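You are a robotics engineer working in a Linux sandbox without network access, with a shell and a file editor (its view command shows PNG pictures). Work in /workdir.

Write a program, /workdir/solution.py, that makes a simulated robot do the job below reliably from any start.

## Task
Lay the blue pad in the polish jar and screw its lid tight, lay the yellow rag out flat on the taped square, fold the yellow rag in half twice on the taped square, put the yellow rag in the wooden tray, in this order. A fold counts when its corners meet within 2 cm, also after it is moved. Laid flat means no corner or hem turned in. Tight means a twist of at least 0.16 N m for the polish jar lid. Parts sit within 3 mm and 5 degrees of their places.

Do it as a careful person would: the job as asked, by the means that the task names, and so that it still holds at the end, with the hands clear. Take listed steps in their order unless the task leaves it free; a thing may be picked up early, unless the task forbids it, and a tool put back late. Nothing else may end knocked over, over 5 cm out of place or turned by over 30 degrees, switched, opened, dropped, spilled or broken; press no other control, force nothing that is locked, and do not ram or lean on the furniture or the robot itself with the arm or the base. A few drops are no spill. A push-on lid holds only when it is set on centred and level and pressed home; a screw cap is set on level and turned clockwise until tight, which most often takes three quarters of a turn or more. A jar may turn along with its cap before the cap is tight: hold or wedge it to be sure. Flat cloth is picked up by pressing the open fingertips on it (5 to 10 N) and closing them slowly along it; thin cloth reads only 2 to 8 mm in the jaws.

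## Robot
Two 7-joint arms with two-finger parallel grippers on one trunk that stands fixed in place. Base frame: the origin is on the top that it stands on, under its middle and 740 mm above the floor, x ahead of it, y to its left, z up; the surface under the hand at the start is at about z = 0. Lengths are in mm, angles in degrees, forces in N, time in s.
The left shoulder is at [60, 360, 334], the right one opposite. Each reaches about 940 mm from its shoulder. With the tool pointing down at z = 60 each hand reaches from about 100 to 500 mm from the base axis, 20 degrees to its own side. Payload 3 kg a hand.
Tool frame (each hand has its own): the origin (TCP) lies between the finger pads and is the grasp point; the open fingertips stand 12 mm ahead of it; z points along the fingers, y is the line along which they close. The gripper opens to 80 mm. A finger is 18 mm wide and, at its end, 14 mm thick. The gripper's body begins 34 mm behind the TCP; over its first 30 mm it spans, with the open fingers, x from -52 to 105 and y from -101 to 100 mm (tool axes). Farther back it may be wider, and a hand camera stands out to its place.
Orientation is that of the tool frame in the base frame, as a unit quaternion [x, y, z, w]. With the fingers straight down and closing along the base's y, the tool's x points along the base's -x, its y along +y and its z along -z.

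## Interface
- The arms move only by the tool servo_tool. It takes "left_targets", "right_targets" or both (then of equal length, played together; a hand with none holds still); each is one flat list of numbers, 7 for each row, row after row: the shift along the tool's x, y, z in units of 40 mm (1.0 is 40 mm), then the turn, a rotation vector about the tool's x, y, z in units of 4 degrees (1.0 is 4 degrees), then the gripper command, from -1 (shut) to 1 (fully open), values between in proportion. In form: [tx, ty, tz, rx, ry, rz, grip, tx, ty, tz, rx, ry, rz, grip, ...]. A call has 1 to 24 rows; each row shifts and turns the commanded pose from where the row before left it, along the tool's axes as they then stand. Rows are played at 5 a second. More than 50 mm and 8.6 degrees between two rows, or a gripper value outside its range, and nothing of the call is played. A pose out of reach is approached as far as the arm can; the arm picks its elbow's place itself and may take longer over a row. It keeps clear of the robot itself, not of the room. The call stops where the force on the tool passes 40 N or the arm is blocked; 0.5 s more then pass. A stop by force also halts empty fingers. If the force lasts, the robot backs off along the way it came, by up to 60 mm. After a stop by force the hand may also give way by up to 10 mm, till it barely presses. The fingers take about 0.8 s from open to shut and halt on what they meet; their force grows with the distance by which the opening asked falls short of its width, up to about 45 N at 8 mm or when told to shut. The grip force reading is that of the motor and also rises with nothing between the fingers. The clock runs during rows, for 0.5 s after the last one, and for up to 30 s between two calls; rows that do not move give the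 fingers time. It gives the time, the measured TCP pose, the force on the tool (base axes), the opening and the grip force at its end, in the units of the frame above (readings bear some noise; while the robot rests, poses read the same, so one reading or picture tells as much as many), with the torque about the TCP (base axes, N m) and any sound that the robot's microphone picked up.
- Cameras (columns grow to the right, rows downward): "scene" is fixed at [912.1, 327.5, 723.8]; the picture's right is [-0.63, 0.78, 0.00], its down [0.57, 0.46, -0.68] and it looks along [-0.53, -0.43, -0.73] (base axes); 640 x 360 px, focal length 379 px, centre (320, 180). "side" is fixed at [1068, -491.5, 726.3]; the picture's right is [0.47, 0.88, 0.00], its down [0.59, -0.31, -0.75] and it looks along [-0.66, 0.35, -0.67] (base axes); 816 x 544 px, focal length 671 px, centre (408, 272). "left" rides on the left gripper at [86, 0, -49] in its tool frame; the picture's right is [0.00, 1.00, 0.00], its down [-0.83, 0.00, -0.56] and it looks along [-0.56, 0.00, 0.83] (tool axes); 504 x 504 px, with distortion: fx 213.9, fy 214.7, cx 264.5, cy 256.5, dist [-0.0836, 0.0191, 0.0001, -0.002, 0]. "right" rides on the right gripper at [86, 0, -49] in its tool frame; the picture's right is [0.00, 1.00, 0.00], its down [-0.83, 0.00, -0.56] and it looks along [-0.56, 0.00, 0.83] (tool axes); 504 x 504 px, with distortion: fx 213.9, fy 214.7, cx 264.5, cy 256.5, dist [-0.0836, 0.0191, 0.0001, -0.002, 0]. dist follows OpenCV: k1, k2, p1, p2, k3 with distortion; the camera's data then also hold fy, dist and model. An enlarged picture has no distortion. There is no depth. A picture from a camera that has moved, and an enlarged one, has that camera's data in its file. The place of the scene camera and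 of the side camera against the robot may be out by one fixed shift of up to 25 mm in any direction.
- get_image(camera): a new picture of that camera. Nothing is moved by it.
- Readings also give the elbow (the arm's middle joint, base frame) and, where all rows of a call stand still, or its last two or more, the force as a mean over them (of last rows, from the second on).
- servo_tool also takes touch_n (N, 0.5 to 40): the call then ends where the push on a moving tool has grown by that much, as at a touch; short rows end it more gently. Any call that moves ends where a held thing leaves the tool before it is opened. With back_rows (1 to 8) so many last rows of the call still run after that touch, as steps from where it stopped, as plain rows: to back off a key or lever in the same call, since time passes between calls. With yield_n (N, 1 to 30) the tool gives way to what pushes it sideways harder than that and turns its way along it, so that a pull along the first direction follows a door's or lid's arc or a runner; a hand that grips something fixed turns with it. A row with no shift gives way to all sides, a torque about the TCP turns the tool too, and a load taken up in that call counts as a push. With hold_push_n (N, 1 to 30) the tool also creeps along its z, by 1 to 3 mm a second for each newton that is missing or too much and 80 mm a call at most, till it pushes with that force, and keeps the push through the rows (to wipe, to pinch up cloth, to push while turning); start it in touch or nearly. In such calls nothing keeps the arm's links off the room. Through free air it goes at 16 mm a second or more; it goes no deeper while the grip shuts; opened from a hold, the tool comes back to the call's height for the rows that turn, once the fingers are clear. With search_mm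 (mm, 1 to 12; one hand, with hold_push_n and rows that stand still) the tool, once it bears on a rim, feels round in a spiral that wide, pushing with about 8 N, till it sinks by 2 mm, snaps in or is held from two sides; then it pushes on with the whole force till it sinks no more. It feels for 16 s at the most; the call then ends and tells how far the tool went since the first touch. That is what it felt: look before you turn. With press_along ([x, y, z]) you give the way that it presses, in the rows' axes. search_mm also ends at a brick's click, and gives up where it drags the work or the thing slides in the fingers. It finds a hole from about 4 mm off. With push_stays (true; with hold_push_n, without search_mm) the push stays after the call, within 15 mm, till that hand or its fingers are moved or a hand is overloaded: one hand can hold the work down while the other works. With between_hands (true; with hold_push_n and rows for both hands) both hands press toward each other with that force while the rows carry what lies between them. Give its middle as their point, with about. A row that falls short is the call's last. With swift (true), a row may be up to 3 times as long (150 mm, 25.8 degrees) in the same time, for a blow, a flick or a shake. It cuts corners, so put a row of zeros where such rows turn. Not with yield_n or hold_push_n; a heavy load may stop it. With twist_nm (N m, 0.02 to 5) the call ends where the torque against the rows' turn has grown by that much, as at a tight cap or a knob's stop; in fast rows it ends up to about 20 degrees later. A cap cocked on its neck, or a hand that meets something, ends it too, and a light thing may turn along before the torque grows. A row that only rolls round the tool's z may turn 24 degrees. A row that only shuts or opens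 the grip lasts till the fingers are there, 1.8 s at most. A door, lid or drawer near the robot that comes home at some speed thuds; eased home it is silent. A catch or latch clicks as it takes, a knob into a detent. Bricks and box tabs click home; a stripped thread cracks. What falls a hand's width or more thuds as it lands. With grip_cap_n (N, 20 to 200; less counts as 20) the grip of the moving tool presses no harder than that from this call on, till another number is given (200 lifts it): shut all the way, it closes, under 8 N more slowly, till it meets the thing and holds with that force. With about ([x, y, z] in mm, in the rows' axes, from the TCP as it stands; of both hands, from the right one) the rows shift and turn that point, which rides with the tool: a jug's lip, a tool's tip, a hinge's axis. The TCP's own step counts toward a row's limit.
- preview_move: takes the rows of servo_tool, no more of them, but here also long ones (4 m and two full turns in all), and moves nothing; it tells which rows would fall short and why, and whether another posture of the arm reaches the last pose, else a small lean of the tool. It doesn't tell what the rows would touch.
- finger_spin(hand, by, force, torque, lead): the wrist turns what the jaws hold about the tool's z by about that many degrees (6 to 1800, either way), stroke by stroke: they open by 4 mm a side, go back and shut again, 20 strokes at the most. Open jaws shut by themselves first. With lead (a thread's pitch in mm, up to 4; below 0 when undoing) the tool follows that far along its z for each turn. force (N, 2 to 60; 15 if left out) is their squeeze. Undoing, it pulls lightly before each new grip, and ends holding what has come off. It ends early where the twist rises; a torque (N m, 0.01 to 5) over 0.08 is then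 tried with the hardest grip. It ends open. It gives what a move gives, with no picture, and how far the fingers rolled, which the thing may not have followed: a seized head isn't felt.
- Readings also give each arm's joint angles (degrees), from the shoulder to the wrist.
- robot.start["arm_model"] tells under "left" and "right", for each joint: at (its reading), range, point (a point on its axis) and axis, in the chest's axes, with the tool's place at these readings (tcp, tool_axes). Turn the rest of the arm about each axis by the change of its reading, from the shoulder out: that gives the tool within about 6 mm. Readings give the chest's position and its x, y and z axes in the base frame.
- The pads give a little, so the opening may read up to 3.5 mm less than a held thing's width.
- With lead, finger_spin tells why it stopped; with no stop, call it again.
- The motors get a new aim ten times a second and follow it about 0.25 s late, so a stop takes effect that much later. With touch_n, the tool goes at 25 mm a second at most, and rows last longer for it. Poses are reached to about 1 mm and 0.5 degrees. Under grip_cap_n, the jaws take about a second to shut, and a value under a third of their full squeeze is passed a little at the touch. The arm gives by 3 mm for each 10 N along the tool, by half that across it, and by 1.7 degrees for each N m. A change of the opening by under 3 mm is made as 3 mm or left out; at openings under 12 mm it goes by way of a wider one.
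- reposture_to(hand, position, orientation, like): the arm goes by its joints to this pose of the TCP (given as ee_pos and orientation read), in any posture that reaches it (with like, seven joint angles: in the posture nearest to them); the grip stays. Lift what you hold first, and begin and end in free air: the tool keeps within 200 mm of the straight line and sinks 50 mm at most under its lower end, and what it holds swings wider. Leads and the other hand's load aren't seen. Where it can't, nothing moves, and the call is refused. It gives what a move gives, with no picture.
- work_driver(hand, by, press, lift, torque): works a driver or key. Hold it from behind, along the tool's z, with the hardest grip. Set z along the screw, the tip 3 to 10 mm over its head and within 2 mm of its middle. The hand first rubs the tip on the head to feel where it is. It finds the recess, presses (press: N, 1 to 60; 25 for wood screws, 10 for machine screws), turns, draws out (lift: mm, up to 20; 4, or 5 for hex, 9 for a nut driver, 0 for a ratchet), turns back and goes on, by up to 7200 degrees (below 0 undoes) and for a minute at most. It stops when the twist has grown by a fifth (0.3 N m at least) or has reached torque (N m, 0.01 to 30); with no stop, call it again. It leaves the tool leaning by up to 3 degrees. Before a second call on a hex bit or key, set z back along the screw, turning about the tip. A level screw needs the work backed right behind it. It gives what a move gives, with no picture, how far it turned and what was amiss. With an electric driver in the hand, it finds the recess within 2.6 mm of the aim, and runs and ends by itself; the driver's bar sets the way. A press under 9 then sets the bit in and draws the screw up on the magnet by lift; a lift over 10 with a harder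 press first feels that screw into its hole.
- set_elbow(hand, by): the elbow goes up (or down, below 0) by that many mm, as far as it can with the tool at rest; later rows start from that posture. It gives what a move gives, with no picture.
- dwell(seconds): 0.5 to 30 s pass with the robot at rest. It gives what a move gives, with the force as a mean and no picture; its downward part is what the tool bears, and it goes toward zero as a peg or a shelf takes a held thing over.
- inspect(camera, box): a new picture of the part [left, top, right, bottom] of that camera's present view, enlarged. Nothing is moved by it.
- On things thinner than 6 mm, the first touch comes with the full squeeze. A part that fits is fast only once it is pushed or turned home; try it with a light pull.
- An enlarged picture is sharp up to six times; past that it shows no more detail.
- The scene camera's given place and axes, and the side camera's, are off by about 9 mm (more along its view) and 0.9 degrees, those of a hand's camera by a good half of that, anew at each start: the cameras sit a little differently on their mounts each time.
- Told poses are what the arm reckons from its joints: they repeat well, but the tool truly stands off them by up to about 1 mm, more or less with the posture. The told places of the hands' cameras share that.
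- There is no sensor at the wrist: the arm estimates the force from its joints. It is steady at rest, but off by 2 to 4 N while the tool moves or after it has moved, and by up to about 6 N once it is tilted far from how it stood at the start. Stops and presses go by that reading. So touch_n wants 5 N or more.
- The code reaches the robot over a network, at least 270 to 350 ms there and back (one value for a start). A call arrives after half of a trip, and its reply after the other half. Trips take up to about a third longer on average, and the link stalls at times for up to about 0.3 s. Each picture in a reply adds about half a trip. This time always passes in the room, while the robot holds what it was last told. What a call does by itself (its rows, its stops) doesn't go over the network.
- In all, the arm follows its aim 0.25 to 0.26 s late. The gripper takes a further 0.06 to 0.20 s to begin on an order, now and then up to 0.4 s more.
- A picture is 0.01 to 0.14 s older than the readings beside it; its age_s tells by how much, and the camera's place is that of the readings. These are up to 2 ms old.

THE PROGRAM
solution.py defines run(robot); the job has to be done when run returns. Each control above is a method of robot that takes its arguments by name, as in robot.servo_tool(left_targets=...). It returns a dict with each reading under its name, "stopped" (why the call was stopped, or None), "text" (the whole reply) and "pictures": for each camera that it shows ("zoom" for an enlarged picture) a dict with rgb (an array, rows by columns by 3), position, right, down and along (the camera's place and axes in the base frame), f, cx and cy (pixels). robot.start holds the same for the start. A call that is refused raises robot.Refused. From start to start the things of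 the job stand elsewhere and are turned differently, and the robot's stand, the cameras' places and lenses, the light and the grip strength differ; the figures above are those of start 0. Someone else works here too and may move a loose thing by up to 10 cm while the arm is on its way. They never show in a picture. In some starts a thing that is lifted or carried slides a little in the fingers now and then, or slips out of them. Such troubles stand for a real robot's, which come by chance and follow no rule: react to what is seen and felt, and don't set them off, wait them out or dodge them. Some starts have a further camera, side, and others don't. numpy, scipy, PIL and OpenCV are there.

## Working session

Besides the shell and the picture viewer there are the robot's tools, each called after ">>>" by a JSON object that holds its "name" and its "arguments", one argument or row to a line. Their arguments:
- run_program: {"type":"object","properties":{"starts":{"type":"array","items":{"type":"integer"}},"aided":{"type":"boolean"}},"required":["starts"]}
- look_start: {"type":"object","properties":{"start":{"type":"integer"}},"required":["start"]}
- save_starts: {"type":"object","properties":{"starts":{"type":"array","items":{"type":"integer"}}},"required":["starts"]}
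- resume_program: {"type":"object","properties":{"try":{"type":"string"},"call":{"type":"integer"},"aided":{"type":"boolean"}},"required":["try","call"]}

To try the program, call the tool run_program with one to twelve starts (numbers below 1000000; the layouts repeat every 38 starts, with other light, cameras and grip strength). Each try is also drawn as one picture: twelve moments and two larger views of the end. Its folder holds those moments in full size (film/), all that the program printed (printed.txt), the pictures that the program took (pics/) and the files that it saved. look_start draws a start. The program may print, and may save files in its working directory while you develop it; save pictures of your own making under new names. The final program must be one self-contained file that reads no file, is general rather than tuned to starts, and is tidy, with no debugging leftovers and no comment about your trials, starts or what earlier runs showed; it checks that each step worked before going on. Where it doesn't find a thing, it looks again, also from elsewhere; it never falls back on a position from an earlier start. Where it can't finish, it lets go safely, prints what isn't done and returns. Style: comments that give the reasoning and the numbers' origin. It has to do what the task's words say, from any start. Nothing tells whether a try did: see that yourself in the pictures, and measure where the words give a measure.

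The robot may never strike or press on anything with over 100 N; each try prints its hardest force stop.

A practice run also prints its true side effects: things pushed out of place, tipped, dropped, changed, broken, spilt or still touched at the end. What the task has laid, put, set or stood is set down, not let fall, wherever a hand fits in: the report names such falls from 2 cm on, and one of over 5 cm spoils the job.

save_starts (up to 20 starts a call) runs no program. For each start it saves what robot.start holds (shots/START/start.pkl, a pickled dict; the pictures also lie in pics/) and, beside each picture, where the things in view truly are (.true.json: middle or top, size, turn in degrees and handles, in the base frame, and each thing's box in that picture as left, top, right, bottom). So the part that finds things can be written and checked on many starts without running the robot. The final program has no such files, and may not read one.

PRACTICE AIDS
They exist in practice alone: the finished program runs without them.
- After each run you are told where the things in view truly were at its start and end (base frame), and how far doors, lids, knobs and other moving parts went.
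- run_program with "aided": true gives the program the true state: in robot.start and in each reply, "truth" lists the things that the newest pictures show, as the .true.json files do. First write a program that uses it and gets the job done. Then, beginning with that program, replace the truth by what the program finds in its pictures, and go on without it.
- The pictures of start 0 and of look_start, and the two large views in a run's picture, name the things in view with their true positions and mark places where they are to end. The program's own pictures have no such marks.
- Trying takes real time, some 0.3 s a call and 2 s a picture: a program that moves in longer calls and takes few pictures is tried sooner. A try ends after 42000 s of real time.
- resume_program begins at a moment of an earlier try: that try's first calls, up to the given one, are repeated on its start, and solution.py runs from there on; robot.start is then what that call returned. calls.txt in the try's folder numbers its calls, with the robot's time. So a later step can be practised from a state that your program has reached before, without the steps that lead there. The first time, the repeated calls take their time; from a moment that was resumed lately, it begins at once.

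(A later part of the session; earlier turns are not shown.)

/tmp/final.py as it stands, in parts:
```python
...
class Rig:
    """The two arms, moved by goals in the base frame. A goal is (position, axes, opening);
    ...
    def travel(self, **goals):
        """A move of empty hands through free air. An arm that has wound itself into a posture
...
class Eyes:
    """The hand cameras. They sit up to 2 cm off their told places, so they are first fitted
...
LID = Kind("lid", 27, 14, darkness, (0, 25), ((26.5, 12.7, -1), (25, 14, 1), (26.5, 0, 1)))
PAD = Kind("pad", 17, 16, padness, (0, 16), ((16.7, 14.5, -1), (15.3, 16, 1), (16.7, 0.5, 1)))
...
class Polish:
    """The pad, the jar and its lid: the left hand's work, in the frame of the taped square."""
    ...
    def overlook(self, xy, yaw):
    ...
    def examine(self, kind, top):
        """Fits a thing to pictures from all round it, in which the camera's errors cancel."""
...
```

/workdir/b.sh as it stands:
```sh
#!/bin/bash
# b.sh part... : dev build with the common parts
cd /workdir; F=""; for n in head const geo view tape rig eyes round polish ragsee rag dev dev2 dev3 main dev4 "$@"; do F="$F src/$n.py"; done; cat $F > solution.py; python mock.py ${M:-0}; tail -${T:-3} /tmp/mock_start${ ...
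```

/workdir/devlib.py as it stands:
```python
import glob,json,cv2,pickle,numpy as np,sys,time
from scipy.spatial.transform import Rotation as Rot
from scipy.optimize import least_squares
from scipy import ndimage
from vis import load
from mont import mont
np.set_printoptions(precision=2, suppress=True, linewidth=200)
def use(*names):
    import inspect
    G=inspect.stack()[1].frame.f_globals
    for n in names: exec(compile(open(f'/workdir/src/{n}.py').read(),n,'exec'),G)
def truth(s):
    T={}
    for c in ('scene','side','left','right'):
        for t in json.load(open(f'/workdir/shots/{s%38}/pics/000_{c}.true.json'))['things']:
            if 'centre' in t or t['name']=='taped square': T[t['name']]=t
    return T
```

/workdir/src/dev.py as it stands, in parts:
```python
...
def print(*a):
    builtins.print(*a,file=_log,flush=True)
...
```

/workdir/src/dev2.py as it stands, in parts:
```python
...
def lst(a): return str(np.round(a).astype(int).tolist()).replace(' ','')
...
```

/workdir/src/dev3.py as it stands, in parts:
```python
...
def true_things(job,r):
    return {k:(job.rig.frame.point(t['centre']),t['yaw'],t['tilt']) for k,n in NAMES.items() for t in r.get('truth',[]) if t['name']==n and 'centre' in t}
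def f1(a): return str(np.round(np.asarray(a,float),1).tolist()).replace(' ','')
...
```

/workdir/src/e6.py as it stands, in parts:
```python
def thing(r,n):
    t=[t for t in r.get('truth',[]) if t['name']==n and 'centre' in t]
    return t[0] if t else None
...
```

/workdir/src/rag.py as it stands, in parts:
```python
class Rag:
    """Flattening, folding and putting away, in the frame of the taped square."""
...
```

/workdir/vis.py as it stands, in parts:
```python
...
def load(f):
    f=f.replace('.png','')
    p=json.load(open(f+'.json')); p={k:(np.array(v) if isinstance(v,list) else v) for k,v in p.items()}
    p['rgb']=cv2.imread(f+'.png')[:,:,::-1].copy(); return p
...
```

View /tmp/a.png

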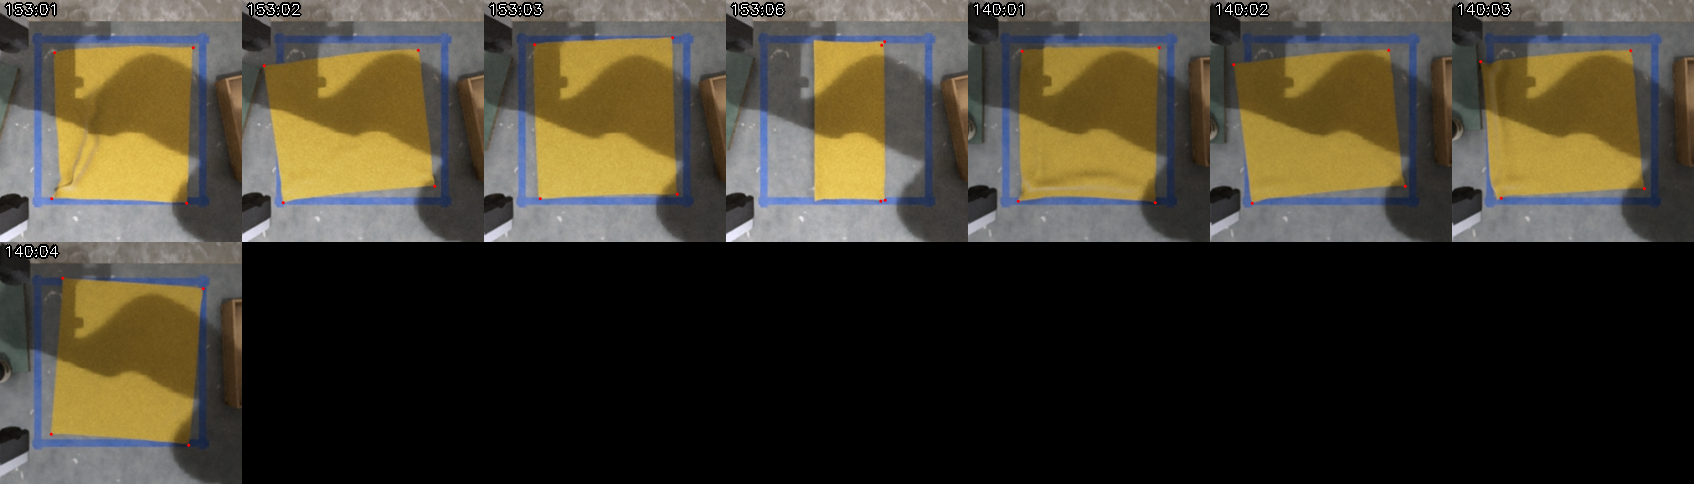

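```bash
cd /workdir && cat t_fit.py; cat src/dev.py src/dev2.py src/dev3.py | cut -c1-200; ls runs/03[67]_start*/ | grep -i pad | wc -l; grep -h "SAW.* pad" runs/04[5-9]*/log.txt runs/05*/log.txt | awk '{for(i=1;i<=NF;i++) if($i=="fit") print $(i+1), $NF, $(i-1)}' | sort -n | head -40 | tr '\n' ';'
```

```text
import pickle,numpy as np
from scipy.optimize import minimize
T,P=pickle.load(open('/tmp/pp.pkl','rb'))
def logit(X,y,l=.3):
    X=np.c_[np.ones(len(X)),X]; f=lambda w:np.logaddexp(0,-(2*y-1)*(X@w)).sum()+l*w[1:]@w[1:]
    w=minimize(f,np.zeros(X.shape[1])).x; return w,X@w,f(w)
def tipf(disc,fit,res,gap): return np.c_[np.minimum(abs(fit-90),12)/12,np.minimum(res,4)/4,np.minimum(gap,10)/10,np.maximum(disc-90,0)/50]
w,s,f=logit(tipf(*T[:,1:5].T),T[:,0]); print(w.round(2),f,((s>0)==T[:,0]).mean())
def top1(s,name):
    g=[P[P[:,0]==n][s[P[:,0]==n].argmax()] for n in sorted(set(P[:,0]))]; g=np.array(g); print(name,'good',int(g[:,1].sum()),'one+straight',int(((g[:,1]==0)&(g[:,2]>0)&(g[:,4]<15)).sum()),'of',len(g))
sp,dev=P[:,3],P[:,4]; a,b=tipf(*P[:,5:9].T),tipf(*P[:,9:13].T)
top1(-(np.maximum(P[:,5],90)+np.maximum(P[:,9],90)-.4*np.minimum(sp,376)+(sp>391)*100-(sp<391)*(dev<20)*25),'old')
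serr=np.minimum(abs(sp-328),abs(sp-372))
for name,X in dict(a=np.c_[a+b,np.minimum(dev,40)/40,sp>388,np.minimum(serr,40)/40],b=np.c_[(a+b)[:,[0,3]],np.minimum(dev,40)/40,sp>388,np.minimum(serr,40)/40],
   c=np.c_[(a+b)[:,[0,3]],np.minimum(dev,20)/20,sp>388,np.maximum(330-sp,0)/100],d=np.c_[(a+b)[:,[3]],np.minimum(dev,20)/20,sp>388,np.maximum(330-sp,0)/100],
   e=np.c_[(a+b)[:,[0,3]],np.minimum(dev,20)/20,sp>388,np.minimum(serr,20)/20,np.maximum(330-sp,0)/100]).items():
    w,s,f=logit(X.astype(float),P[:,1]); print(w.round(2),round(f)); top1(s,name)
    best=np.array([(s[P[:,0]==n].max(),P[P[:,0]==n][s[P[:,0]==n].argmax(),1]) for n in sorted(set(P[:,0]))])
    print('   ',*['%g:%d/%d'%(x,best[m,1].sum(),m.sum()) for x,y in zip([-9,-2,-1,0,1],[-2,-1,0,1,9]) for m in [(best[:,0]>=x)&(best[:,0]<y)]])
import builtins, os
def start_no(): return int(os.getcwd().split('start')[-1].split('_')[0])
_log=open('log.txt','a')
def print(*a):
    builtins.print(*a,file=_log,flush=True)
def rag(r):
    t=[t for t in r.get('truth',[]) if t['name']=='yellow rag']
    return t[0] if t else None
def ragp(r):
    t=rag(r)
    return f"RAG {[[int(x) for x in c] for c in t['own_corners']]} open {t['lies_open']} top {t['top_z']}" if t else 'RAG none'

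_play=Rig.play
def _logged(self,paths,**o):
    ok=_play(self,paths,**o)
    why=self.now['stopped'] or 'reach '+' '.join(l for l in self.now['text'].split('\n') if 'out of reach' in l)
    if not ok and 'as much as was asked' not in why: print('    cut',int(self.now['time']),why[:150],*[lst(self.now[h+'_joint angles']) for h in paths])
    return ok
Rig.play=_logged
import pickle
np.set_printoptions(precision=0, suppress=True, linewidth=200)
VAR={}
def lst(a): return str(np.round(a).astype(int).tolist()).replace(' ','')
def TC(job,fresh=True,cam='right'):
    r=job.rig.robot.get_image(camera=cam) if fresh else job.eyes.reply
    t=rag(r)
    if not t and fresh: t=rag(job.rig.robot.get_image(camera='scene'))
    return (np.array([job.rig.frame.point(c) for c in t['own_corners']]),t) if t else (None,None)
def order(job,C):
    # corners in the order far right, far left, near left, near right of the last flat state
    if C is None: return C
    d=[length(C[i]-C[i-1]) for i in range(4)]
    if min(d)>280: job.order=[int((C[:,:2]@v).argmax()) for v in ((1,-1),(1,1),(-1,1),(-1,-1))]
    return C[getattr(job,'order',[0,1,2,3])]
def offs(C,u):
    v=across(u); D=(C[:,:2]-C[1,:2])@np.array([u,v]).T
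    return 'u'+lst(D[:,0])+' v'+lst(D[:,1])+' max %d'%max(length(a-b) for a in C for b in C)
def describe(C,t,u=np.array([1.,0])):
    d=lambda i,j:length(C[i]-C[j]); big=max(d(i,j) for i in range(4) for j in range(4))
    if big<110: return 'Q '+offs(C,u)+' z'+lst(C[:,2])+' top %d'%t['top_z']
    if max(d(0,1),d(2,3))<80: return 'H far'+lst((C[0]-C[1])[:2])+' near'+lst((C[3]-C[2])[:2])+' top %d'%t['top_z']
    if t['lies_open']>.85: return 'F '+lst([d(1,2),d(2,3),d(3,0),d(0,1)])+' z'+lst(C[:,2])+' mid'+lst(C.mean(0)[:2])+' top %d %.2f'%(t['top_z'],t['lies_open'])
    return 'C '+lst(C[:,:2])+' top %d %.2f'%(t['top_z'],t['lies_open'])
def save(tag,view,**k):
    n=len([f for f in os.listdir('.') if f.startswith('look')])
    pickle.dump(dict(view=dict(view.__dict__,rgb=view.rgb.clip(0,255).round().astype('u1')),**k),open('look%02d_%s.pkl'%(n,tag),'wb'))
def seen(job,o,view,u=np.array([1.,0])):
    C,t=TC(job,False); C=order(job,C); job.look_y=-1 if o.centre[1]<-220 else 0
    if view: save('look',view,C=C,t=t)
    print('SEEN t%d'%job.rig.now['time'],lst(o.sides),'s%d'%o.strays(),'A%.1f'%(o.area/1e3),'|',describe(C,t,u) if t else '')
def gather(job,tag,v):
    K,t=TC(job); u=-across(v)
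    if not t: return tag
    K=K[getattr(job,'order',[0,1,2,3])]
    return '%s f%d n%d sk%d'%(tag,(K[1]-K[0])[:2]@u,(K[3]-K[2])[:2]@u,(K[2]+K[3]-K[0]-K[1])[:2]@v/2)
def closeup(job,o,tag):
    job.rig.travel(right=(at(o.centre+[0,55],230),down(90,30),80))
    v=job.eyes.close_view('right',at(o.centre,8),125); C,t=TC(job,False); save(tag,v,C=order(job,C),t=t,centre=o.centre)
def forced(job):
    f=job.tries<=VAR.get('again',0)
    return f
def quick(job,yaw):
    C,t=TC(job); C=order(job,C)
    return describe(C,t,heading(yaw)) if t else ''
def ruin(job):
    # after the tray, or when told, the good fold is undone to practise the recovery
    return job.look_y<0
def run(robot):
    try: main(robot)
    except Exception:
        import traceback; print(traceback.format_exc())
import pickle
NAMES={'jar':'polish jar','pad':'blue polish pad','lid':'polish jar lid'}
def true_things(job,r):
    return {k:(job.rig.frame.point(t['centre']),t['yaw'],t['tilt']) for k,n in NAMES.items() for t in r.get('truth',[]) if t['name']==n and 'centre' in t}
def f1(a): return str(np.round(np.asarray(a,float),1).tolist()).replace(' ','')
def keep(job,tag,views,thing=None,top=None):
    T=true_things(job,job.eyes.reply); n=len([f for f in os.listdir('.') if f.startswith('keep')])
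    D=[dict(v.__dict__,rgb=v.rgb.clip(0,255).round().astype('u1')) for v in views]
    pickle.dump(dict(views=D,T=T,top=top,pose=thing.pose if thing else None),open('keep%02d_%s.pkl'%(n,tag),'wb'))
    if thing:
        c=thing.top-thing.axis*thing.kind.height/2; t=T.get(tag)
        print('SAW t%d'%job.rig.now['time'],tag,f1(thing.top),'t%.0f fit %.2f'%(thing.tilt,thing.fit),*(('err',f1(c-t[0]),'t%d'%t[2]) if t else ()))
def state(job,tag,look=True):
    g=job.rig; r=g.now; s=''
    if look:
        T=true_things(job,g.robot.get_image(camera='left'))
        if 'jar' in T:
            j=T['jar']; s='jar%s y%d t%d'%(lst(j[0]),j[1],j[2])+''.join(' %s%s y%d t%d'%(k,lst(T[k][0]-j[0]),wrap(T[k][1]-j[1]),T[k][2]) for k in ('pad','lid') if k in T and length(T[k][0]-j[0])<60)
    print('  %s t%d'%(tag,r['time']),f1(g.pos('left')),'F'+lst(g.force('left')),'M%.2f w%.1f g%d'%(r['left_moment'][2],g.width('left'),r['left_finger_force']),s)
40
0.05 t0 t10;0.15 t0 t76;0.18 t0 t76;0.23 t31 t61;0.25 t31 t21;0.25 t31 t21;0.25 t31 t67;0.26 t31 t18;0.32 t0 t5;0.33 t0 t4;0.33 t0 t4;0.38 t0 t4;0.39 t0 t3;0.39 t0 t4;0.41 t31 t29;0.43 t0 t5;0.44 t0 t2;0.44 t0 t4;0.44 t0 t6;0.45 t0 t4;0.46 t0 t2;0.46 t0 t4;0.47 t0 t2;0.48 t0 t1;0.48 t0 t1;0.49 t0 t1;0.49 t0 t2;0.50 t0 t1;0.50 t0 t1;0.50 t0 t1;0.51 t0 t1;0.51 t0 t2;0.52 t0 t1;0.52 t0 t2;0.52 t0 t2;0.53 t0 t0;0.53 t0 t1;0.53 t0 t1;0.53 t0 t3;0.53 t0 t3;
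```

```bash
cd /workdir && python - <<'E'
import json,glob,numpy as np
for n in range(38):
    T={}
    for f in sorted(glob.glob(f'shots/{n}/pics/*.true.json')):
        for t in json.load(open(f))['things']: T.setdefault(t['name'],t)
    print(n,[T[k]['tilt'] for k in('polish jar','blue polish pad','polish jar lid')],end='; ')
E
echo; cat t_jar.py; ls runs/*/keep*pad* | wc -l
```

```text
0 [0, 0, 20]; 1 [0, 31, 18]; 2 [0, 0, 0]; 3 [0, 0, 20]; 4 [0, 0, 23]; 5 [0, 0, 19]; 6 [0, 0, 0]; 7 [0, 0, 24]; 8 [0, 0, 15]; 9 [0, 0, 0]; 10 [0, 0, 0]; 11 [0, 0, 0]; 12 [0, 0, 23]; 13 [21, 0, 16]; 14 [0, 0, 0]; 15 [0, 0, 21]; 16 [0, 0, 18]; 17 [0, 0, 0]; 18 [0, 0, 22]; 19 [0, 0, 19]; 20 [0, 0, 21]; 21 [0, 0, 18]; 22 [0, 0, 0]; 23 [0, 0, 0]; 24 [0, 0, 19]; 25 [0, 0, 23]; 26 [0, 37, 17]; 27 [0, 0, 0]; 28 [0, 0, 0]; 29 [0, 0, 0]; 30 [0, 0, 0]; 31 [0, 0, 0]; 32 [0, 0, 22]; 33 [0, 0, 0]; 34 [0, 0, 15]; 35 [0, 0, 22]; 36 [0, 0, 22]; 37 [0, 0, 0]; 
from devlib import *
use('head','const','geo','view','tape','round')
S=[0,1,2,3,4,5,6,7,8,10,13,14]
names={'jar':'polish jar','pad':'blue polish pad','lid':'polish jar lid'}
def draw(V,t,circles=None):
    im=(255*(V.rgb.clip(0,255)/255)**.7).astype('u1')[:,:,::-1].copy(); a=t.axis; s=unit(np.cross(a,V.pos-t.top)); w=np.cross(s,a)
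    for r,h,p in circles or t.kind.circles:
        g=heading(np.linspace(*{1:(-72,72,20),-1:(80,280,28),0:(0,351,40)}[p]))
        for q in V.project(t.top-(t.kind.height-h)*a+r*(g[:,:1]*w+g[:,1:]*s)): cv2.circle(im,(int(q[0]*8),int(q[1]*8)),10,(0,0,255),-1,cv2.LINE_AA,3)
    return im
if __name__=='__main__':
  ims=[]
  for s in S:
    T=truth(s); O=View(load(f'runs/033_start{s}/pics/002_left.png')); wh=table_colour(O).astype('f4'); O.rgb/=wh
    Z=sorted(glob.glob(f'runs/033_start{s}/pics/*_zoom.png'))
    for k,f in zip((JAR,PAD,LID),Z):
        c=np.array(T[names[k.name]]['centre']); sp=spots(O,k,Grid((540,150),(200,180),1.5),12+k.height)
        V=View(load(f)); V.rgb/=wh; t0=time.time(); t=Thing(k,[V],sp[0][1])
        print(s,k.name,'spots',[(round(a,2),int(length(p[:2]-c[:2]))) for a,p in sp[:3]],'fit %.2f'%t.fit,t.top-t.axis*k.height/2-c,'tilt %.1f'%t.tilt,T[names[k.name]]['tilt'],'%.1fs'%(time.time()-t0))
        ims.append(draw(V,t)[60:444,60:444])
  mont(ims[:18],6,'/tmp/a.png',.7); mont(ims[18:],6,'/tmp/b.png',.7)
40
```

```bash
cd /workdir && cat > src/m37.py <<'E'
def keep(job,tag,views,thing=None,top=None):
    T=true_things(job,job.eyes.reply); n=len([f for f in os.listdir('.') if f.startswith('keep')])
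    D=[dict(v.__dict__,rgb=v.rgb.clip(0,255).round().astype('u1')) for v in views]
    pickle.dump(dict(views=D,T=T,top=top,pose=thing.pose if thing else None),open('keep%02d_%s.pkl'%(n,tag),'wb'))
    if thing:
        c=thing.top-thing.axis*thing.kind.height/2; t=T.get(tag)
        print('SAW t%d'%job.rig.now['time'],tag,f1(thing.top),'t%.0f fit %.2f'%(thing.tilt,thing.fit),*(('err',f1(c-t[0]),'t%d'%t[2]) if t else ()))
def run(robot):
    if 'mock' in os.getcwd(): return print('END')
    rig=Rig(robot); eyes=Eyes(rig); rig.travel(right=Rag.PARKED["right"]); p=Polish(rig,eyes)
    for lo in p.LOOKOUTS[:2]:
        p.overlook(*lo); print('BOARD',lst(p.board.middle),lst(p.board.half),int(p.board.yaw),[(t['centre'],t['yaw']) for t in eyes.reply['truth'] if t['name']=='polish board'],lst(rig.frame.origin))
        for k in (PAD,LID):
            if p.places[k]: p.examine(k,p.places[k][0])
E
./b.sh m37
```

```text
mock ok 0 calls 0 s
END
```

>>> {"name": "run_program", "arguments": {
  "starts": [153,39,1,140,64,102,26,13,7,12,33,17],
  "aided": true
}}

```text
start 153: the program ran to its end; ended at 68 s after 48 calls; force stops 0; side effects: none; picture: runs/052_start153/film.png
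truly, at the start (base frame, mm): polish jar middle [427.0, 193.0, 38.0], turned 164.0 degrees; blue polish pad middle [635.0, 179.0, 15.0], turned 50.0 degrees; polish jar lid middle [605.0, 108.0, 15.0], turned 114.0 degrees; yellow rag middle [472.0, -135.0, 19.0], its own corners [[579.0, -167.0, 1.0], [546.0, -86.0, 1.0], [496.0, -42.0, 24.0], [334.0, -226.0, 2.0]], 29% lying open; taped square top [480.0, -140.0, 0.0], turned 90.0 degrees; wooden tray top [479.0, -508.0, 6.0], turned 102.0 degrees; polish board middle [504.0, 171.0, 6.0], turned 164.0 degrees; wooden tray middle [479.0, -508.0, 20.0], turned 102.0 degrees
truly, at the end (base frame, mm): polish jar middle [427.0, 193.0, 38.0], turned 164.0 degrees; blue polish pad middle [635.0, 179.0, 15.0], turned 50.0 degrees; polish jar lid middle [605.0, 108.0, 15.0], turned 114.0 degrees; yellow rag middle [472.0, -135.0, 19.0], its own corners [[579.0, -167.0, 1.0], [546.0, -86.0, 1.0], [496.0, -42.0, 24.0], [334.0, -226.0, 2.0]], 29% lying open; taped square top [480.0, -140.0, 0.0], turned 90.0 degrees; wooden tray top [479.0, -508.0, 6.0], turned 102.0 degrees; polish board middle [504.0, 171.0, 6.0], turned 164.0 degrees; wooden tray middle [479.0, -508.0, 20.0], turned 102.0 degrees

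start 39: the program ran to its end; ended at 72 s after 48 calls; force stops 0; side effects: none; picture: runs/052_start39/film.png
truly, at the start (base frame, mm): polish jar middle [427.0, 193.0, 38.0], turned 164.0 degrees; blue polish pad middle [635.0, 179.0, 15.0], turned 50.0 degrees; polish jar lid middle [605.0, 108.0, 15.0], turned 114.0 degrees; yellow rag middle [472.0, -135.0, 19.0], its own corners [[579.0, -167.0, 1.0], [546.0, -86.0, 1.0], [496.0, -42.0, 24.0], [334.0, -226.0, 2.0]], 29% lying open; taped square top [480.0, -140.0, 0.0], turned 90.0 degrees; wooden tray top [479.0, -508.0, 6.0], turned 102.0 degrees; polish board middle [504.0, 171.0, 6.0], turned 164.0 degrees; wooden tray middle [479.0, -508.0, 20.0], turned 102.0 degrees
truly, at the end (base frame, mm): polish jar middle [427.0, 193.0, 38.0], turned 164.0 degrees; blue polish pad middle [635.0, 179.0, 15.0], turned 50.0 degrees; polish jar lid middle [605.0, 108.0, 15.0], turned 114.0 degrees; yellow rag middle [472.0, -135.0, 19.0], its own corners [[579.0, -167.0, 1.0], [546.0, -86.0, 1.0], [496.0, -42.0, 24.0], [334.0, -226.0, 2.0]], 29% lying open; taped square top [480.0, -140.0, 0.0], turned 90.0 degrees; wooden tray top [479.0, -508.0, 6.0], turned 102.0 degrees; polish board middle [504.0, 171.0, 6.0], turned 164.0 degrees; wooden tray middle [479.0, -508.0, 20.0], turned 102.0 degrees

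start 1: the program ran to its end; ended at 67 s after 48 calls; force stops 0; side effects: none; picture: runs/052_start1/film.png
truly, at the start (base frame, mm): polish jar middle [427.0, 193.0, 38.0], turned 164.0 degrees; blue polish pad middle [635.0, 179.0, 15.0], turned 50.0 degrees; polish jar lid middle [605.0, 108.0, 15.0], turned 114.0 degrees; yellow rag middle [472.0, -135.0, 19.0], its own corners [[579.0, -167.0, 1.0], [546.0, -86.0, 1.0], [496.0, -42.0, 24.0], [334.0, -226.0, 2.0]], 29% lying open; taped square top [480.0, -140.0, 0.0], turned 90.0 degrees; wooden tray top [479.0, -508.0, 6.0], turned 102.0 degrees; polish board middle [504.0, 171.0, 6.0], turned 164.0 degrees; wooden tray middle [479.0, -508.0, 20.0], turned 102.0 degrees
truly, at the end (base frame, mm): polish jar middle [427.0, 193.0, 38.0], turned 164.0 degrees; blue polish pad middle [635.0, 179.0, 15.0], turned 50.0 degrees; polish jar lid middle [605.0, 108.0, 15.0], turned 114.0 degrees; yellow rag middle [472.0, -135.0, 19.0], its own corners [[579.0, -167.0, 1.0], [546.0, -86.0, 1.0], [496.0, -42.0, 24.0], [334.0, -226.0, 2.0]], 29% lying open; taped square top [480.0, -140.0, 0.0], turned 90.0 degrees; wooden tray top [479.0, -508.0, 6.0], turned 102.0 degrees; polish board middle [504.0, 171.0, 6.0], turned 164.0 degrees; wooden tray middle [479.0, -508.0, 20.0], turned 102.0 degrees

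start 140: the program ran to its end; ended at 70 s after 48 calls; force stops 0; side effects: none; picture: runs/052_start140/film.png
truly, at the start (base frame, mm): polish jar middle [460.0, 150.0, 38.0], turned -180.0 degrees; blue polish pad middle [606.0, 103.0, 17.0], turned -132.0 degrees; polish jar lid middle [646.0, 195.0, 15.0], turned 137.0 degrees; yellow rag middle [472.0, -135.0, 19.0], its own corners [[579.0, -167.0, 1.0], [546.0, -86.0, 1.0], [496.0, -42.0, 24.0], [334.0, -226.0, 2.0]], 29% lying open; taped square top [480.0, -140.0, 0.0], turned 90.0 degrees; wooden tray top [504.0, -506.0, 6.0], turned 93.0 degrees; polish board middle [540.0, 150.0, 6.0], turned -180.0 degrees; wooden tray middle [504.0, -506.0, 20.0], turned 93.0 degrees
truly, at the end (base frame, mm): polish jar middle [460.0, 150.0, 38.0], turned -180.0 degrees; blue polish pad middle [606.0, 103.0, 17.0], turned -132.0 degrees; polish jar lid middle [646.0, 195.0, 15.0], turned 137.0 degrees; yellow rag middle [472.0, -135.0, 19.0], its own corners [[579.0, -167.0, 1.0], [546.0, -86.0, 1.0], [496.0, -42.0, 24.0], [334.0, -226.0, 2.0]], 29% lying open; taped square top [480.0, -140.0, 0.0], turned 90.0 degrees; wooden tray top [504.0, -506.0, 6.0], turned 93.0 degrees; polish board middle [540.0, 150.0, 6.0], turned -180.0 degrees; wooden tray middle [504.0, -506.0, 20.0], turned 93.0 degrees

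start 64: the program ran to its end; ended at 68 s after 48 calls; force stops 0; side effects: none; picture: runs/052_start64/film.png
truly, at the start (base frame, mm): polish jar middle [460.0, 150.0, 38.0], turned -180.0 degrees; blue polish pad middle [606.0, 103.0, 17.0], turned -132.0 degrees; polish jar lid middle [646.0, 195.0, 15.0], turned 137.0 degrees; yellow rag middle [472.0, -135.0, 19.0], its own corners [[579.0, -167.0, 1.0], [546.0, -86.0, 1.0], [496.0, -42.0, 24.0], [334.0, -226.0, 2.0]], 29% lying open; taped square top [480.0, -140.0, 0.0], turned 90.0 degrees; wooden tray top [504.0, -506.0, 6.0], turned 93.0 degrees; polish board middle [540.0, 150.0, 6.0], turned -180.0 degrees; wooden tray middle [504.0, -506.0, 20.0], turned 93.0 degrees
truly, at the end (base frame, mm): polish jar middle [460.0, 150.0, 38.0], turned -180.0 degrees; blue polish pad middle [606.0, 103.0, 17.0], turned -132.0 degrees; polish jar lid middle [646.0, 195.0, 15.0], turned 137.0 degrees; yellow rag middle [472.0, -135.0, 19.0], its own corners [[579.0, -167.0, 1.0], [546.0, -86.0, 1.0], [496.0, -42.0, 24.0], [334.0, -226.0, 2.0]], 29% lying open; taped square top [480.0, -140.0, 0.0], turned 90.0 degrees; wooden tray top [504.0, -506.0, 6.0], turned 93.0 degrees; polish board middle [540.0, 150.0, 6.0], turned -180.0 degrees; wooden tray middle [504.0, -506.0, 20.0], turned 93.0 degrees

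start 102: the program ran to its end; ended at 60 s after 40 calls; force stops 0; side effects: none; picture: runs/052_start102/film.png
truly, at the start (base frame, mm): polish jar middle [460.0, 150.0, 38.0], turned -180.0 degrees; blue polish pad middle [606.0, 103.0, 17.0], turned -132.0 degrees; polish jar lid middle [646.0, 195.0, 15.0], turned 137.0 degrees; yellow rag middle [472.0, -135.0, 19.0], its own corners [[579.0, -167.0, 1.0], [546.0, -86.0, 1.0], [496.0, -42.0, 24.0], [334.0, -226.0, 2.0]], 29% lying open; taped square top [480.0, -140.0, 0.0], turned 90.0 degrees; wooden tray top [504.0, -506.0, 6.0], turned 93.0 degrees; wooden tray middle [504.0, -506.0, 20.0], turned 93.0 degrees; polish board middle [540.0, 150.0, 6.0], turned -180.0 degrees
truly, at the end (base frame, mm): polish jar middle [460.0, 150.0, 38.0], turned -180.0 degrees; blue polish pad middle [606.0, 103.0, 17.0], turned -132.0 degrees; polish jar lid middle [646.0, 195.0, 15.0], turned 137.0 degrees; yellow rag middle [472.0, -135.0, 19.0], its own corners [[579.0, -167.0, 1.0], [546.0, -86.0, 1.0], [496.0, -42.0, 24.0], [334.0, -226.0, 2.0]], 29% lying open; taped square top [480.0, -140.0, 0.0], turned 90.0 degrees; wooden tray top [504.0, -506.0, 6.0], turned 93.0 degrees; polish board middle [540.0, 150.0, 6.0], turned -180.0 degrees; wooden tray middle [504.0, -506.0, 20.0], turned 93.0 degrees

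start 26: the program ran to its end; ended at 71 s after 48 calls; force stops 0; side effects: none; picture: runs/052_start26/film.png
truly, at the start (base frame, mm): polish jar middle [460.0, 150.0, 38.0], turned -180.0 degrees; blue polish pad middle [606.0, 103.0, 17.0], turned -132.0 degrees; polish jar lid middle [646.0, 195.0, 15.0], turned 137.0 degrees; yellow rag middle [472.0, -135.0, 19.0], its own corners [[579.0, -167.0, 1.0], [546.0, -86.0, 1.0], [496.0, -42.0, 24.0], [334.0, -226.0, 2.0]], 29% lying open; taped square top [480.0, -140.0, 0.0], turned 90.0 degrees; wooden tray top [504.0, -506.0, 6.0], turned 93.0 degrees; polish board middle [540.0, 150.0, 6.0], turned -180.0 degrees; wooden tray middle [504.0, -506.0, 20.0], turned 93.0 degrees
truly, at the end (base frame, mm): polish jar middle [460.0, 150.0, 38.0], turned -180.0 degrees; blue polish pad middle [606.0, 103.0, 17.0], turned -132.0 degrees; polish jar lid middle [646.0, 195.0, 15.0], turned 137.0 degrees; yellow rag middle [472.0, -135.0, 19.0], its own corners [[579.0, -167.0, 1.0], [546.0, -86.0, 1.0], [496.0, -42.0, 24.0], [334.0, -226.0, 2.0]], 29% lying open; wooden tray top [504.0, -506.0, 6.0], turned 93.0 degrees; polish board middle [540.0, 150.0, 6.0], turned -180.0 degrees; wooden tray middle [504.0, -506.0, 20.0], turned 93.0 degrees

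start 13: the program ran to its end; ended at 69 s after 48 calls; force stops 0; side effects: none; picture: runs/052_start13/film.png
truly, at the start (base frame, mm): polish jar middle [629.0, 94.0, 33.0], turned 82.0 degrees; blue polish pad middle [534.0, 183.0, 20.0], turned 163.0 degrees; polish jar lid middle [662.0, 181.0, 14.0], turned -101.0 degrees; yellow rag middle [472.0, -135.0, 19.0], its own corners [[579.0, -167.0, 1.0], [546.0, -86.0, 1.0], [496.0, -42.0, 24.0], [334.0, -226.0, 2.0]], 29% lying open; taped square top [480.0, -140.0, 0.0], turned 90.0 degrees; wooden tray top [498.0, -505.0, 6.0], turned 80.0 degrees; polish board middle [534.0, 183.0, 6.0], turned 163.0 degrees; wooden tray middle [498.0, -505.0, 20.0], turned 80.0 degrees
truly, at the end (base frame, mm): polish jar middle [629.0, 94.0, 33.0], turned 82.0 degrees; blue polish pad middle [534.0, 183.0, 20.0], turned 163.0 degrees; polish jar lid middle [662.0, 181.0, 14.0], turned -101.0 degrees; yellow rag middle [472.0, -135.0, 19.0], its own corners [[579.0, -167.0, 1.0], [546.0, -86.0, 1.0], [496.0, -42.0, 24.0], [334.0, -226.0, 2.0]], 29% lying open; taped square top [480.0, -140.0, 0.0], turned 90.0 degrees; wooden tray top [498.0, -505.0, 6.0], turned 80.0 degrees; polish board middle [534.0, 183.0, 6.0], turned 163.0 degrees; wooden tray middle [498.0, -505.0, 20.0], turned 80.0 degrees

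start 7: the program ran to its end; ended at 71 s after 48 calls; force stops 0; side effects: none; picture: runs/052_start7/film.png
truly, at the start (base frame, mm): polish jar middle [433.0, 179.0, 38.0], turned 180.0 degrees; blue polish pad middle [513.0, 178.0, 20.0], turned 180.0 degrees; polish jar lid middle [633.0, 178.0, 18.0], turned -163.0 degrees; yellow rag middle [472.0, -135.0, 19.0], its own corners [[579.0, -167.0, 1.0], [546.0, -86.0, 1.0], [496.0, -42.0, 24.0], [334.0, -226.0, 2.0]], 29% lying open; taped square top [480.0, -140.0, 0.0], turned 90.0 degrees; wooden tray top [570.0, -493.0, 6.0], turned 87.0 degrees; polish board middle [513.0, 178.0, 6.0], turned 180.0 degrees; wooden tray middle [570.0, -493.0, 20.0], turned 87.0 degrees
truly, at the end (base frame, mm): polish jar middle [433.0, 179.0, 38.0], turned 180.0 degrees; blue polish pad middle [513.0, 178.0, 20.0], turned 180.0 degrees; polish jar lid middle [633.0, 178.0, 18.0], turned -163.0 degrees; yellow rag middle [472.0, -135.0, 19.0], its own corners [[579.0, -167.0, 1.0], [546.0, -86.0, 1.0], [496.0, -42.0, 24.0], [334.0, -226.0, 2.0]], 29% lying open; taped square top [480.0, -140.0, 0.0], turned 90.0 degrees; wooden tray top [570.0, -493.0, 6.0], turned 87.0 degrees; polish board middle [513.0, 178.0, 6.0], turned 180.0 degrees; wooden tray middle [570.0, -493.0, 20.0], turned 87.0 degrees

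start 12: the program ran to its end; ended at 68 s after 48 calls; force stops 0; side effects: none; picture: runs/052_start12/film.png
truly, at the start (base frame, mm): polish jar middle [427.0, 194.0, 38.0], turned 166.0 degrees; blue polish pad middle [505.0, 175.0, 20.0], turned 166.0 degrees; polish jar lid middle [603.0, 127.0, 17.0], turned -44.0 degrees; yellow rag middle [422.0, -135.0, 19.0], its own corners [[529.0, -167.0, 1.0], [496.0, -86.0, 1.0], [446.0, -42.0, 24.0], [284.0, -226.0, 2.0]], 29% lying open; taped square top [430.0, -140.0, 0.0], turned 90.0 degrees; wooden tray top [465.0, -496.0, 6.0], turned 97.0 degrees; polish board middle [505.0, 175.0, 6.0], turned 166.0 degrees; wooden tray middle [465.0, -496.0, 20.0], turned 97.0 degrees
truly, at the end (base frame, mm): polish jar middle [427.0, 194.0, 38.0], turned 166.0 degrees; blue polish pad middle [505.0, 175.0, 20.0], turned 166.0 degrees; polish jar lid middle [603.0, 127.0, 17.0], turned -44.0 degrees; yellow rag middle [422.0, -135.0, 19.0], its own corners [[529.0, -167.0, 1.0], [496.0, -86.0, 1.0], [446.0, -42.0, 24.0], [284.0, -226.0, 2.0]], 29% lying open; taped square top [430.0, -140.0, 0.0], turned 90.0 degrees; wooden tray top [465.0, -496.0, 6.0], turned 97.0 degrees; polish board middle [505.0, 175.0, 6.0], turned 166.0 degrees; wooden tray middle [465.0, -496.0, 20.0], turned 97.0 degrees

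start 33: the program ran to its end; ended at 67 s after 48 calls; force stops 0; side effects: none; picture: runs/052_start33/film.png
truly, at the start (base frame, mm): polish jar middle [455.0, 160.0, 38.0], turned 174.0 degrees; blue polish pad middle [535.0, 152.0, 20.0], turned 174.0 degrees; polish jar lid middle [610.0, 159.0, 19.0], turned 120.0 degrees; yellow rag middle [422.0, -135.0, 19.0], its own corners [[529.0, -167.0, 1.0], [496.0, -86.0, 1.0], [446.0, -42.0, 24.0], [284.0, -226.0, 2.0]], 29% lying open; taped square top [430.0, -140.0, 0.0], turned 90.0 degrees; wooden tray top [482.0, -485.0, 6.0], turned 88.0 degrees; wooden tray middle [482.0, -485.0, 20.0], turned 88.0 degrees; polish board middle [535.0, 152.0, 6.0], turned 174.0 degrees
truly, at the end (base frame, mm): polish jar middle [455.0, 160.0, 38.0], turned 174.0 degrees; blue polish pad middle [535.0, 152.0, 20.0], turned 174.0 degrees; polish jar lid middle [610.0, 159.0, 19.0], turned 120.0 degrees; yellow rag middle [422.0, -135.0, 19.0], its own corners [[529.0, -167.0, 1.0], [496.0, -86.0, 1.0], [446.0, -42.0, 24.0], [284.0, -226.0, 2.0]], 29% lying open; taped square top [430.0, -140.0, 0.0], turned 90.0 degrees; wooden tray top [482.0, -485.0, 6.0], turned 88.0 degrees; polish board middle [535.0, 152.0, 6.0], turned 174.0 degrees; wooden tray middle [482.0, -485.0, 20.0], turned 88.0 degrees

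start 17: the program ran to its end; ended at 69 s after 48 calls; force stops 0; side effects: none; picture: runs/052_start17/film.png
truly, at the start (base frame, mm): polish jar middle [470.0, 143.0, 38.0], turned -164.0 degrees; blue polish pad middle [547.0, 165.0, 20.0], turned -164.0 degrees; polish jar lid middle [624.0, 187.0, 19.0], turned -164.0 degrees; yellow rag middle [472.0, -135.0, 19.0], its own corners [[579.0, -167.0, 1.0], [546.0, -86.0, 1.0], [496.0, -42.0, 24.0], [334.0, -226.0, 2.0]], 29% lying open; taped square top [480.0, -140.0, 0.0], turned 90.0 degrees; wooden tray top [581.0, -489.0, 6.0], turned 90.0 degrees; polish board middle [547.0, 165.0, 6.0], turned -164.0 degrees; wooden tray middle [581.0, -489.0, 20.0], turned 90.0 degrees
truly, at the end (base frame, mm): polish jar middle [470.0, 143.0, 38.0], turned -164.0 degrees; blue polish pad middle [547.0, 165.0, 20.0], turned -164.0 degrees; polish jar lid middle [624.0, 187.0, 19.0], turned -164.0 degrees; yellow rag middle [472.0, -135.0, 19.0], its own corners [[579.0, -167.0, 1.0], [546.0, -86.0, 1.0], [496.0, -42.0, 24.0], [334.0, -226.0, 2.0]], 29% lying open; taped square top [480.0, -140.0, 0.0], turned 90.0 degrees; wooden tray top [581.0, -489.0, 6.0], turned 90.0 degrees; polish board middle [547.0, 165.0, 6.0], turned -164.0 degrees; wooden tray middle [581.0, -489.0, 20.0], turned 90.0 degrees
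```

```bash
cd /workdir; for s in 153 39 1 140 64 102 26 13 7 12 33 17; do echo == $s; cat runs/052_start$s/log.txt | cut -c1-150; done
```

```text
== 153
BOARD [42,305] [40,95] 74 [([504.0, 171.0, 6.0], 164.0)] [480,-139,0]
SAW t30 pad [151.4,314.4,21.3] t23 fit 0.22 err [-2.5,-0.9,-1.0] t31
SAW t40 lid [125.3,244.9,20.9] t15 fit 0.39 err [-1.3,-0.6,-0.9] t18
BOARD [42,306] [41,96] 73 [([504.0, 171.0, 6.0], 164.0)] [480,-139,0]
SAW t57 pad [151.6,314.8,20.9] t20 fit 0.25 err [-2.7,-0.7,-1.6] t31
SAW t67 lid [125.3,245.1,21.4] t16 fit 0.43 err [-1.5,-0.3,-0.3] t18
== 39
BOARD [42,307] [39,95] 74 [([504.0, 171.0, 6.0], 164.0)] [480,-141,0]
SAW t31 pad [158.9,320.0,24.9] t31 fit 0.59 err [0.6,-0.3,3.1] t31
SAW t42 lid [125.2,247.3,23.4] t15 fit 0.53 err [-0.3,-0.0,1.6] t18
BOARD [43,307] [41,96] 74 [([504.0, 171.0, 6.0], 164.0)] [480,-141,0]
SAW t60 pad [151.6,317.1,25.5] t25 fit 0.41 err [-0.1,-0.4,3.3] t31
SAW t71 lid [125.2,247.5,23.2] t15 fit 0.56 err [-0.3,0.1,1.5] t18
== 1
BOARD [42,306] [40,96] 74 [([504.0, 171.0, 6.0], 164.0)] [481,-141,0]
SAW t30 pad [159.0,319.5,23.5] t31 fit 0.53 err [0.5,-0.6,1.7] t31
SAW t40 lid [125.1,246.9,21.7] t15 fit 0.48 err [-0.5,-0.2,-0.1] t18
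BOARD [24,310] [41,113] 74 [([504.0, 171.0, 6.0], 164.0)] [481,-141,0]
SAW t57 pad [158.9,319.1,23.5] t31 fit 0.55 err [0.4,-0.9,1.7] t31
SAW t66 lid [124.3,246.6,21.7] t15 fit 0.49 err [-1.1,-0.4,-0.1] t18
== 140
BOARD [80,289] [40,93] 90 [([540.0, 150.0, 6.0], -180.0)] [480,-139,0]
SAW t30 pad [125.6,237.1,23.7] t36 fit 0.62 err [0.3,-0.7,0.2] t37
SAW t40 lid [166.0,337.0,21.6] t17 fit 0.54 err [-0.1,0.6,-0.1] t17
BOARD [60,289] [40,113] 90 [([540.0, 150.0, 6.0], -180.0)] [480,-139,0]
SAW t57 pad [125.6,237.3,23.4] t36 fit 0.61 err [0.4,-0.6,-0.0] t37
SAW t69 lid [63.4,548.2,35.9] t52 fit 0.13 err [-96.7,215.7,16.6] t17
== 64
BOARD [80,291] [40,94] 90 [([540.0, 150.0, 6.0], -180.0)] [480,-139,0]
SAW t30 pad [125.5,237.7,24.8] t35 fit 0.43 err [-1.0,0.1,1.2] t37
SAW t40 lid [167.1,335.7,22.3] t13 fit 0.46 err [-0.8,0.2,0.5] t17
BOARD [60,289] [40,114] 90 [([540.0, 150.0, 6.0], -180.0)] [480,-139,0]
SAW t57 pad [125.7,237.6,24.9] t36 fit 0.48 err [-0.9,-0.0,1.4] t37
SAW t67 lid [76.8,246.6,22.3] t69 fit 0.15 err [-90.0,-94.0,4.8] t17
== 102
BOARD [83,291] [38,90] 90 [([540.0, 150.0, 6.0], -180.0)] [481,-139,0]
SAW t31 pad [124.3,237.8,23.5] t37 fit 0.29 err [-1.2,0.6,0.1] t37
SAW t41 lid [166.3,335.2,20.6] t13 fit 0.31 err [-0.3,-0.1,-1.2] t17
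BOARD [65,292] [40,110] 90 [([540.0, 150.0, 6.0], -180.0)] [481,-139,0]
SAW t59 pad [124.1,242.2,21.5] t11 fit 0.30 err [-0.2,1.0,-3.3] t37
== 26
BOARD [83,290] [40,92] 90 [([540.0, 150.0, 6.0], -180.0)] [480,-140,0]
SAW t31 pad [125.5,238.0,25.2] t36 fit 0.60 err [-0.1,-0.4,1.8] t37
SAW t41 lid [165.8,337.0,22.6] t13 fit 0.49 err [-0.5,0.3,0.8] t17
BOARD [60,292] [40,114] 90 [([540.0, 150.0, 6.0], -180.0)] [480,-140,0]
SAW t59 pad [125.9,245.4,26.6] t14 fit 0.39 err [0.1,0.3,1.8] t37
SAW t70 lid [67.9,551.9,33.4] t50 fit 0.13 err [-94.6,221.1,14.0] t17
== 13
BOARD [55,324] [41,114] 72 [([534.0, 183.0, 6.0], 163.0)] [480,-140,0]
SAW t30 pad [54.2,323.4,30.2] t0 fit 0.62 err [0.5,0.1,2.2] t0
SAW t40 lid [183.5,322.2,22.2] t13 fit 0.52 err [0.3,0.6,1.4] t16
BOARD [55,324] [42,115] 72 [([534.0, 183.0, 6.0], 163.0)] [480,-140,0]
SAW t57 pad [54.1,323.4,30.4] t0 fit 0.59 err [0.3,0.1,2.4] t0
SAW t67 lid [62.1,283.3,4.9] t73 fit 0.20 err [-121.6,-44.4,-11.2] t16
== 7
BOARD [54,316] [40,92] 90 [([513.0, 178.0, 6.0], 180.0)] [479,-139,0]
SAW t31 pad [33.5,317.1,28.3] t0 fit 0.60 err [-0.5,0.1,0.3] t0
SAW t42 lid [156.0,316.5,23.3] t22 fit 0.53 err [-0.6,-0.4,-1.2] t24
BOARD [35,317] [40,112] 90 [([513.0, 178.0, 6.0], 180.0)] [479,-139,0]
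SAW t59 pad [33.7,317.1,28.3] t0 fit 0.60 err [-0.4,0.1,0.3] t0
SAW t70 lid [155.9,316.7,23.4] t21 fit 0.52 err [-0.7,-0.2,-1.1] t24
== 12
BOARD [97,309] [39,91] 76 [([505.0, 175.0, 6.0], 166.0)] [430,-140,0]
SAW t30 pad [75.0,314.6,28.5] t0 fit 0.61 err [-0.1,-0.4,0.5] t0
SAW t40 lid [174.7,264.6,23.6] t20 fit 0.47 err [-0.0,-0.7,0.0] t23
BOARD [75,315] [41,114] 76 [([505.0, 175.0, 6.0], 166.0)] [430,-140,0]
SAW t57 pad [74.8,314.4,28.6] t0 fit 0.56 err [-0.3,-0.6,0.6] t0
SAW t67 lid [174.9,264.7,23.5] t20 fit 0.48 err [0.1,-0.6,-0.1] t23
== 33
BOARD [127,290] [40,93] 84 [([535.0, 152.0, 6.0], 174.0)] [430,-139,0]
SAW t30 pad [105.2,290.5,27.9] t4 fit 0.50 err [-0.4,-0.0,-0.1] t0
SAW t39 lid [179.5,298.2,25.4] t2 fit 0.46 err [-1.0,0.2,-0.6] t0
BOARD [97,294] [40,106] 83 [([535.0, 152.0, 6.0], 174.0)] [430,-139,0]
SAW t56 pad [104.5,291.7,27.7] t2 fit 0.33 err [-1.0,0.5,-0.3] t0
SAW t66 lid [13.2,332.5,28.6] t67 fit 0.26 err [-166.1,28.4,6.9] t0
== 17
BOARD [90,311] [91,40] 15 [([547.0, 165.0, 6.0], -164.0)] [480,-140,0]
SAW t31 pad [66.6,305.3,29.0] t4 fit 0.49 err [-0.1,-0.0,1.0] t0
SAW t41 lid [144.9,326.4,26.6] t1 fit 0.41 err [0.6,-0.5,0.6] t0
BOARD [69,305] [113,40] 15 [([547.0, 165.0, 6.0], -164.0)] [480,-140,0]
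SAW t58 pad [67.0,304.8,28.9] t1 fit 0.46 err [-0.0,-0.2,0.9] t0
SAW t68 lid [103.8,290.2,14.0] t28 fit 0.16 err [-42.4,-34.1,-11.2] t0
```

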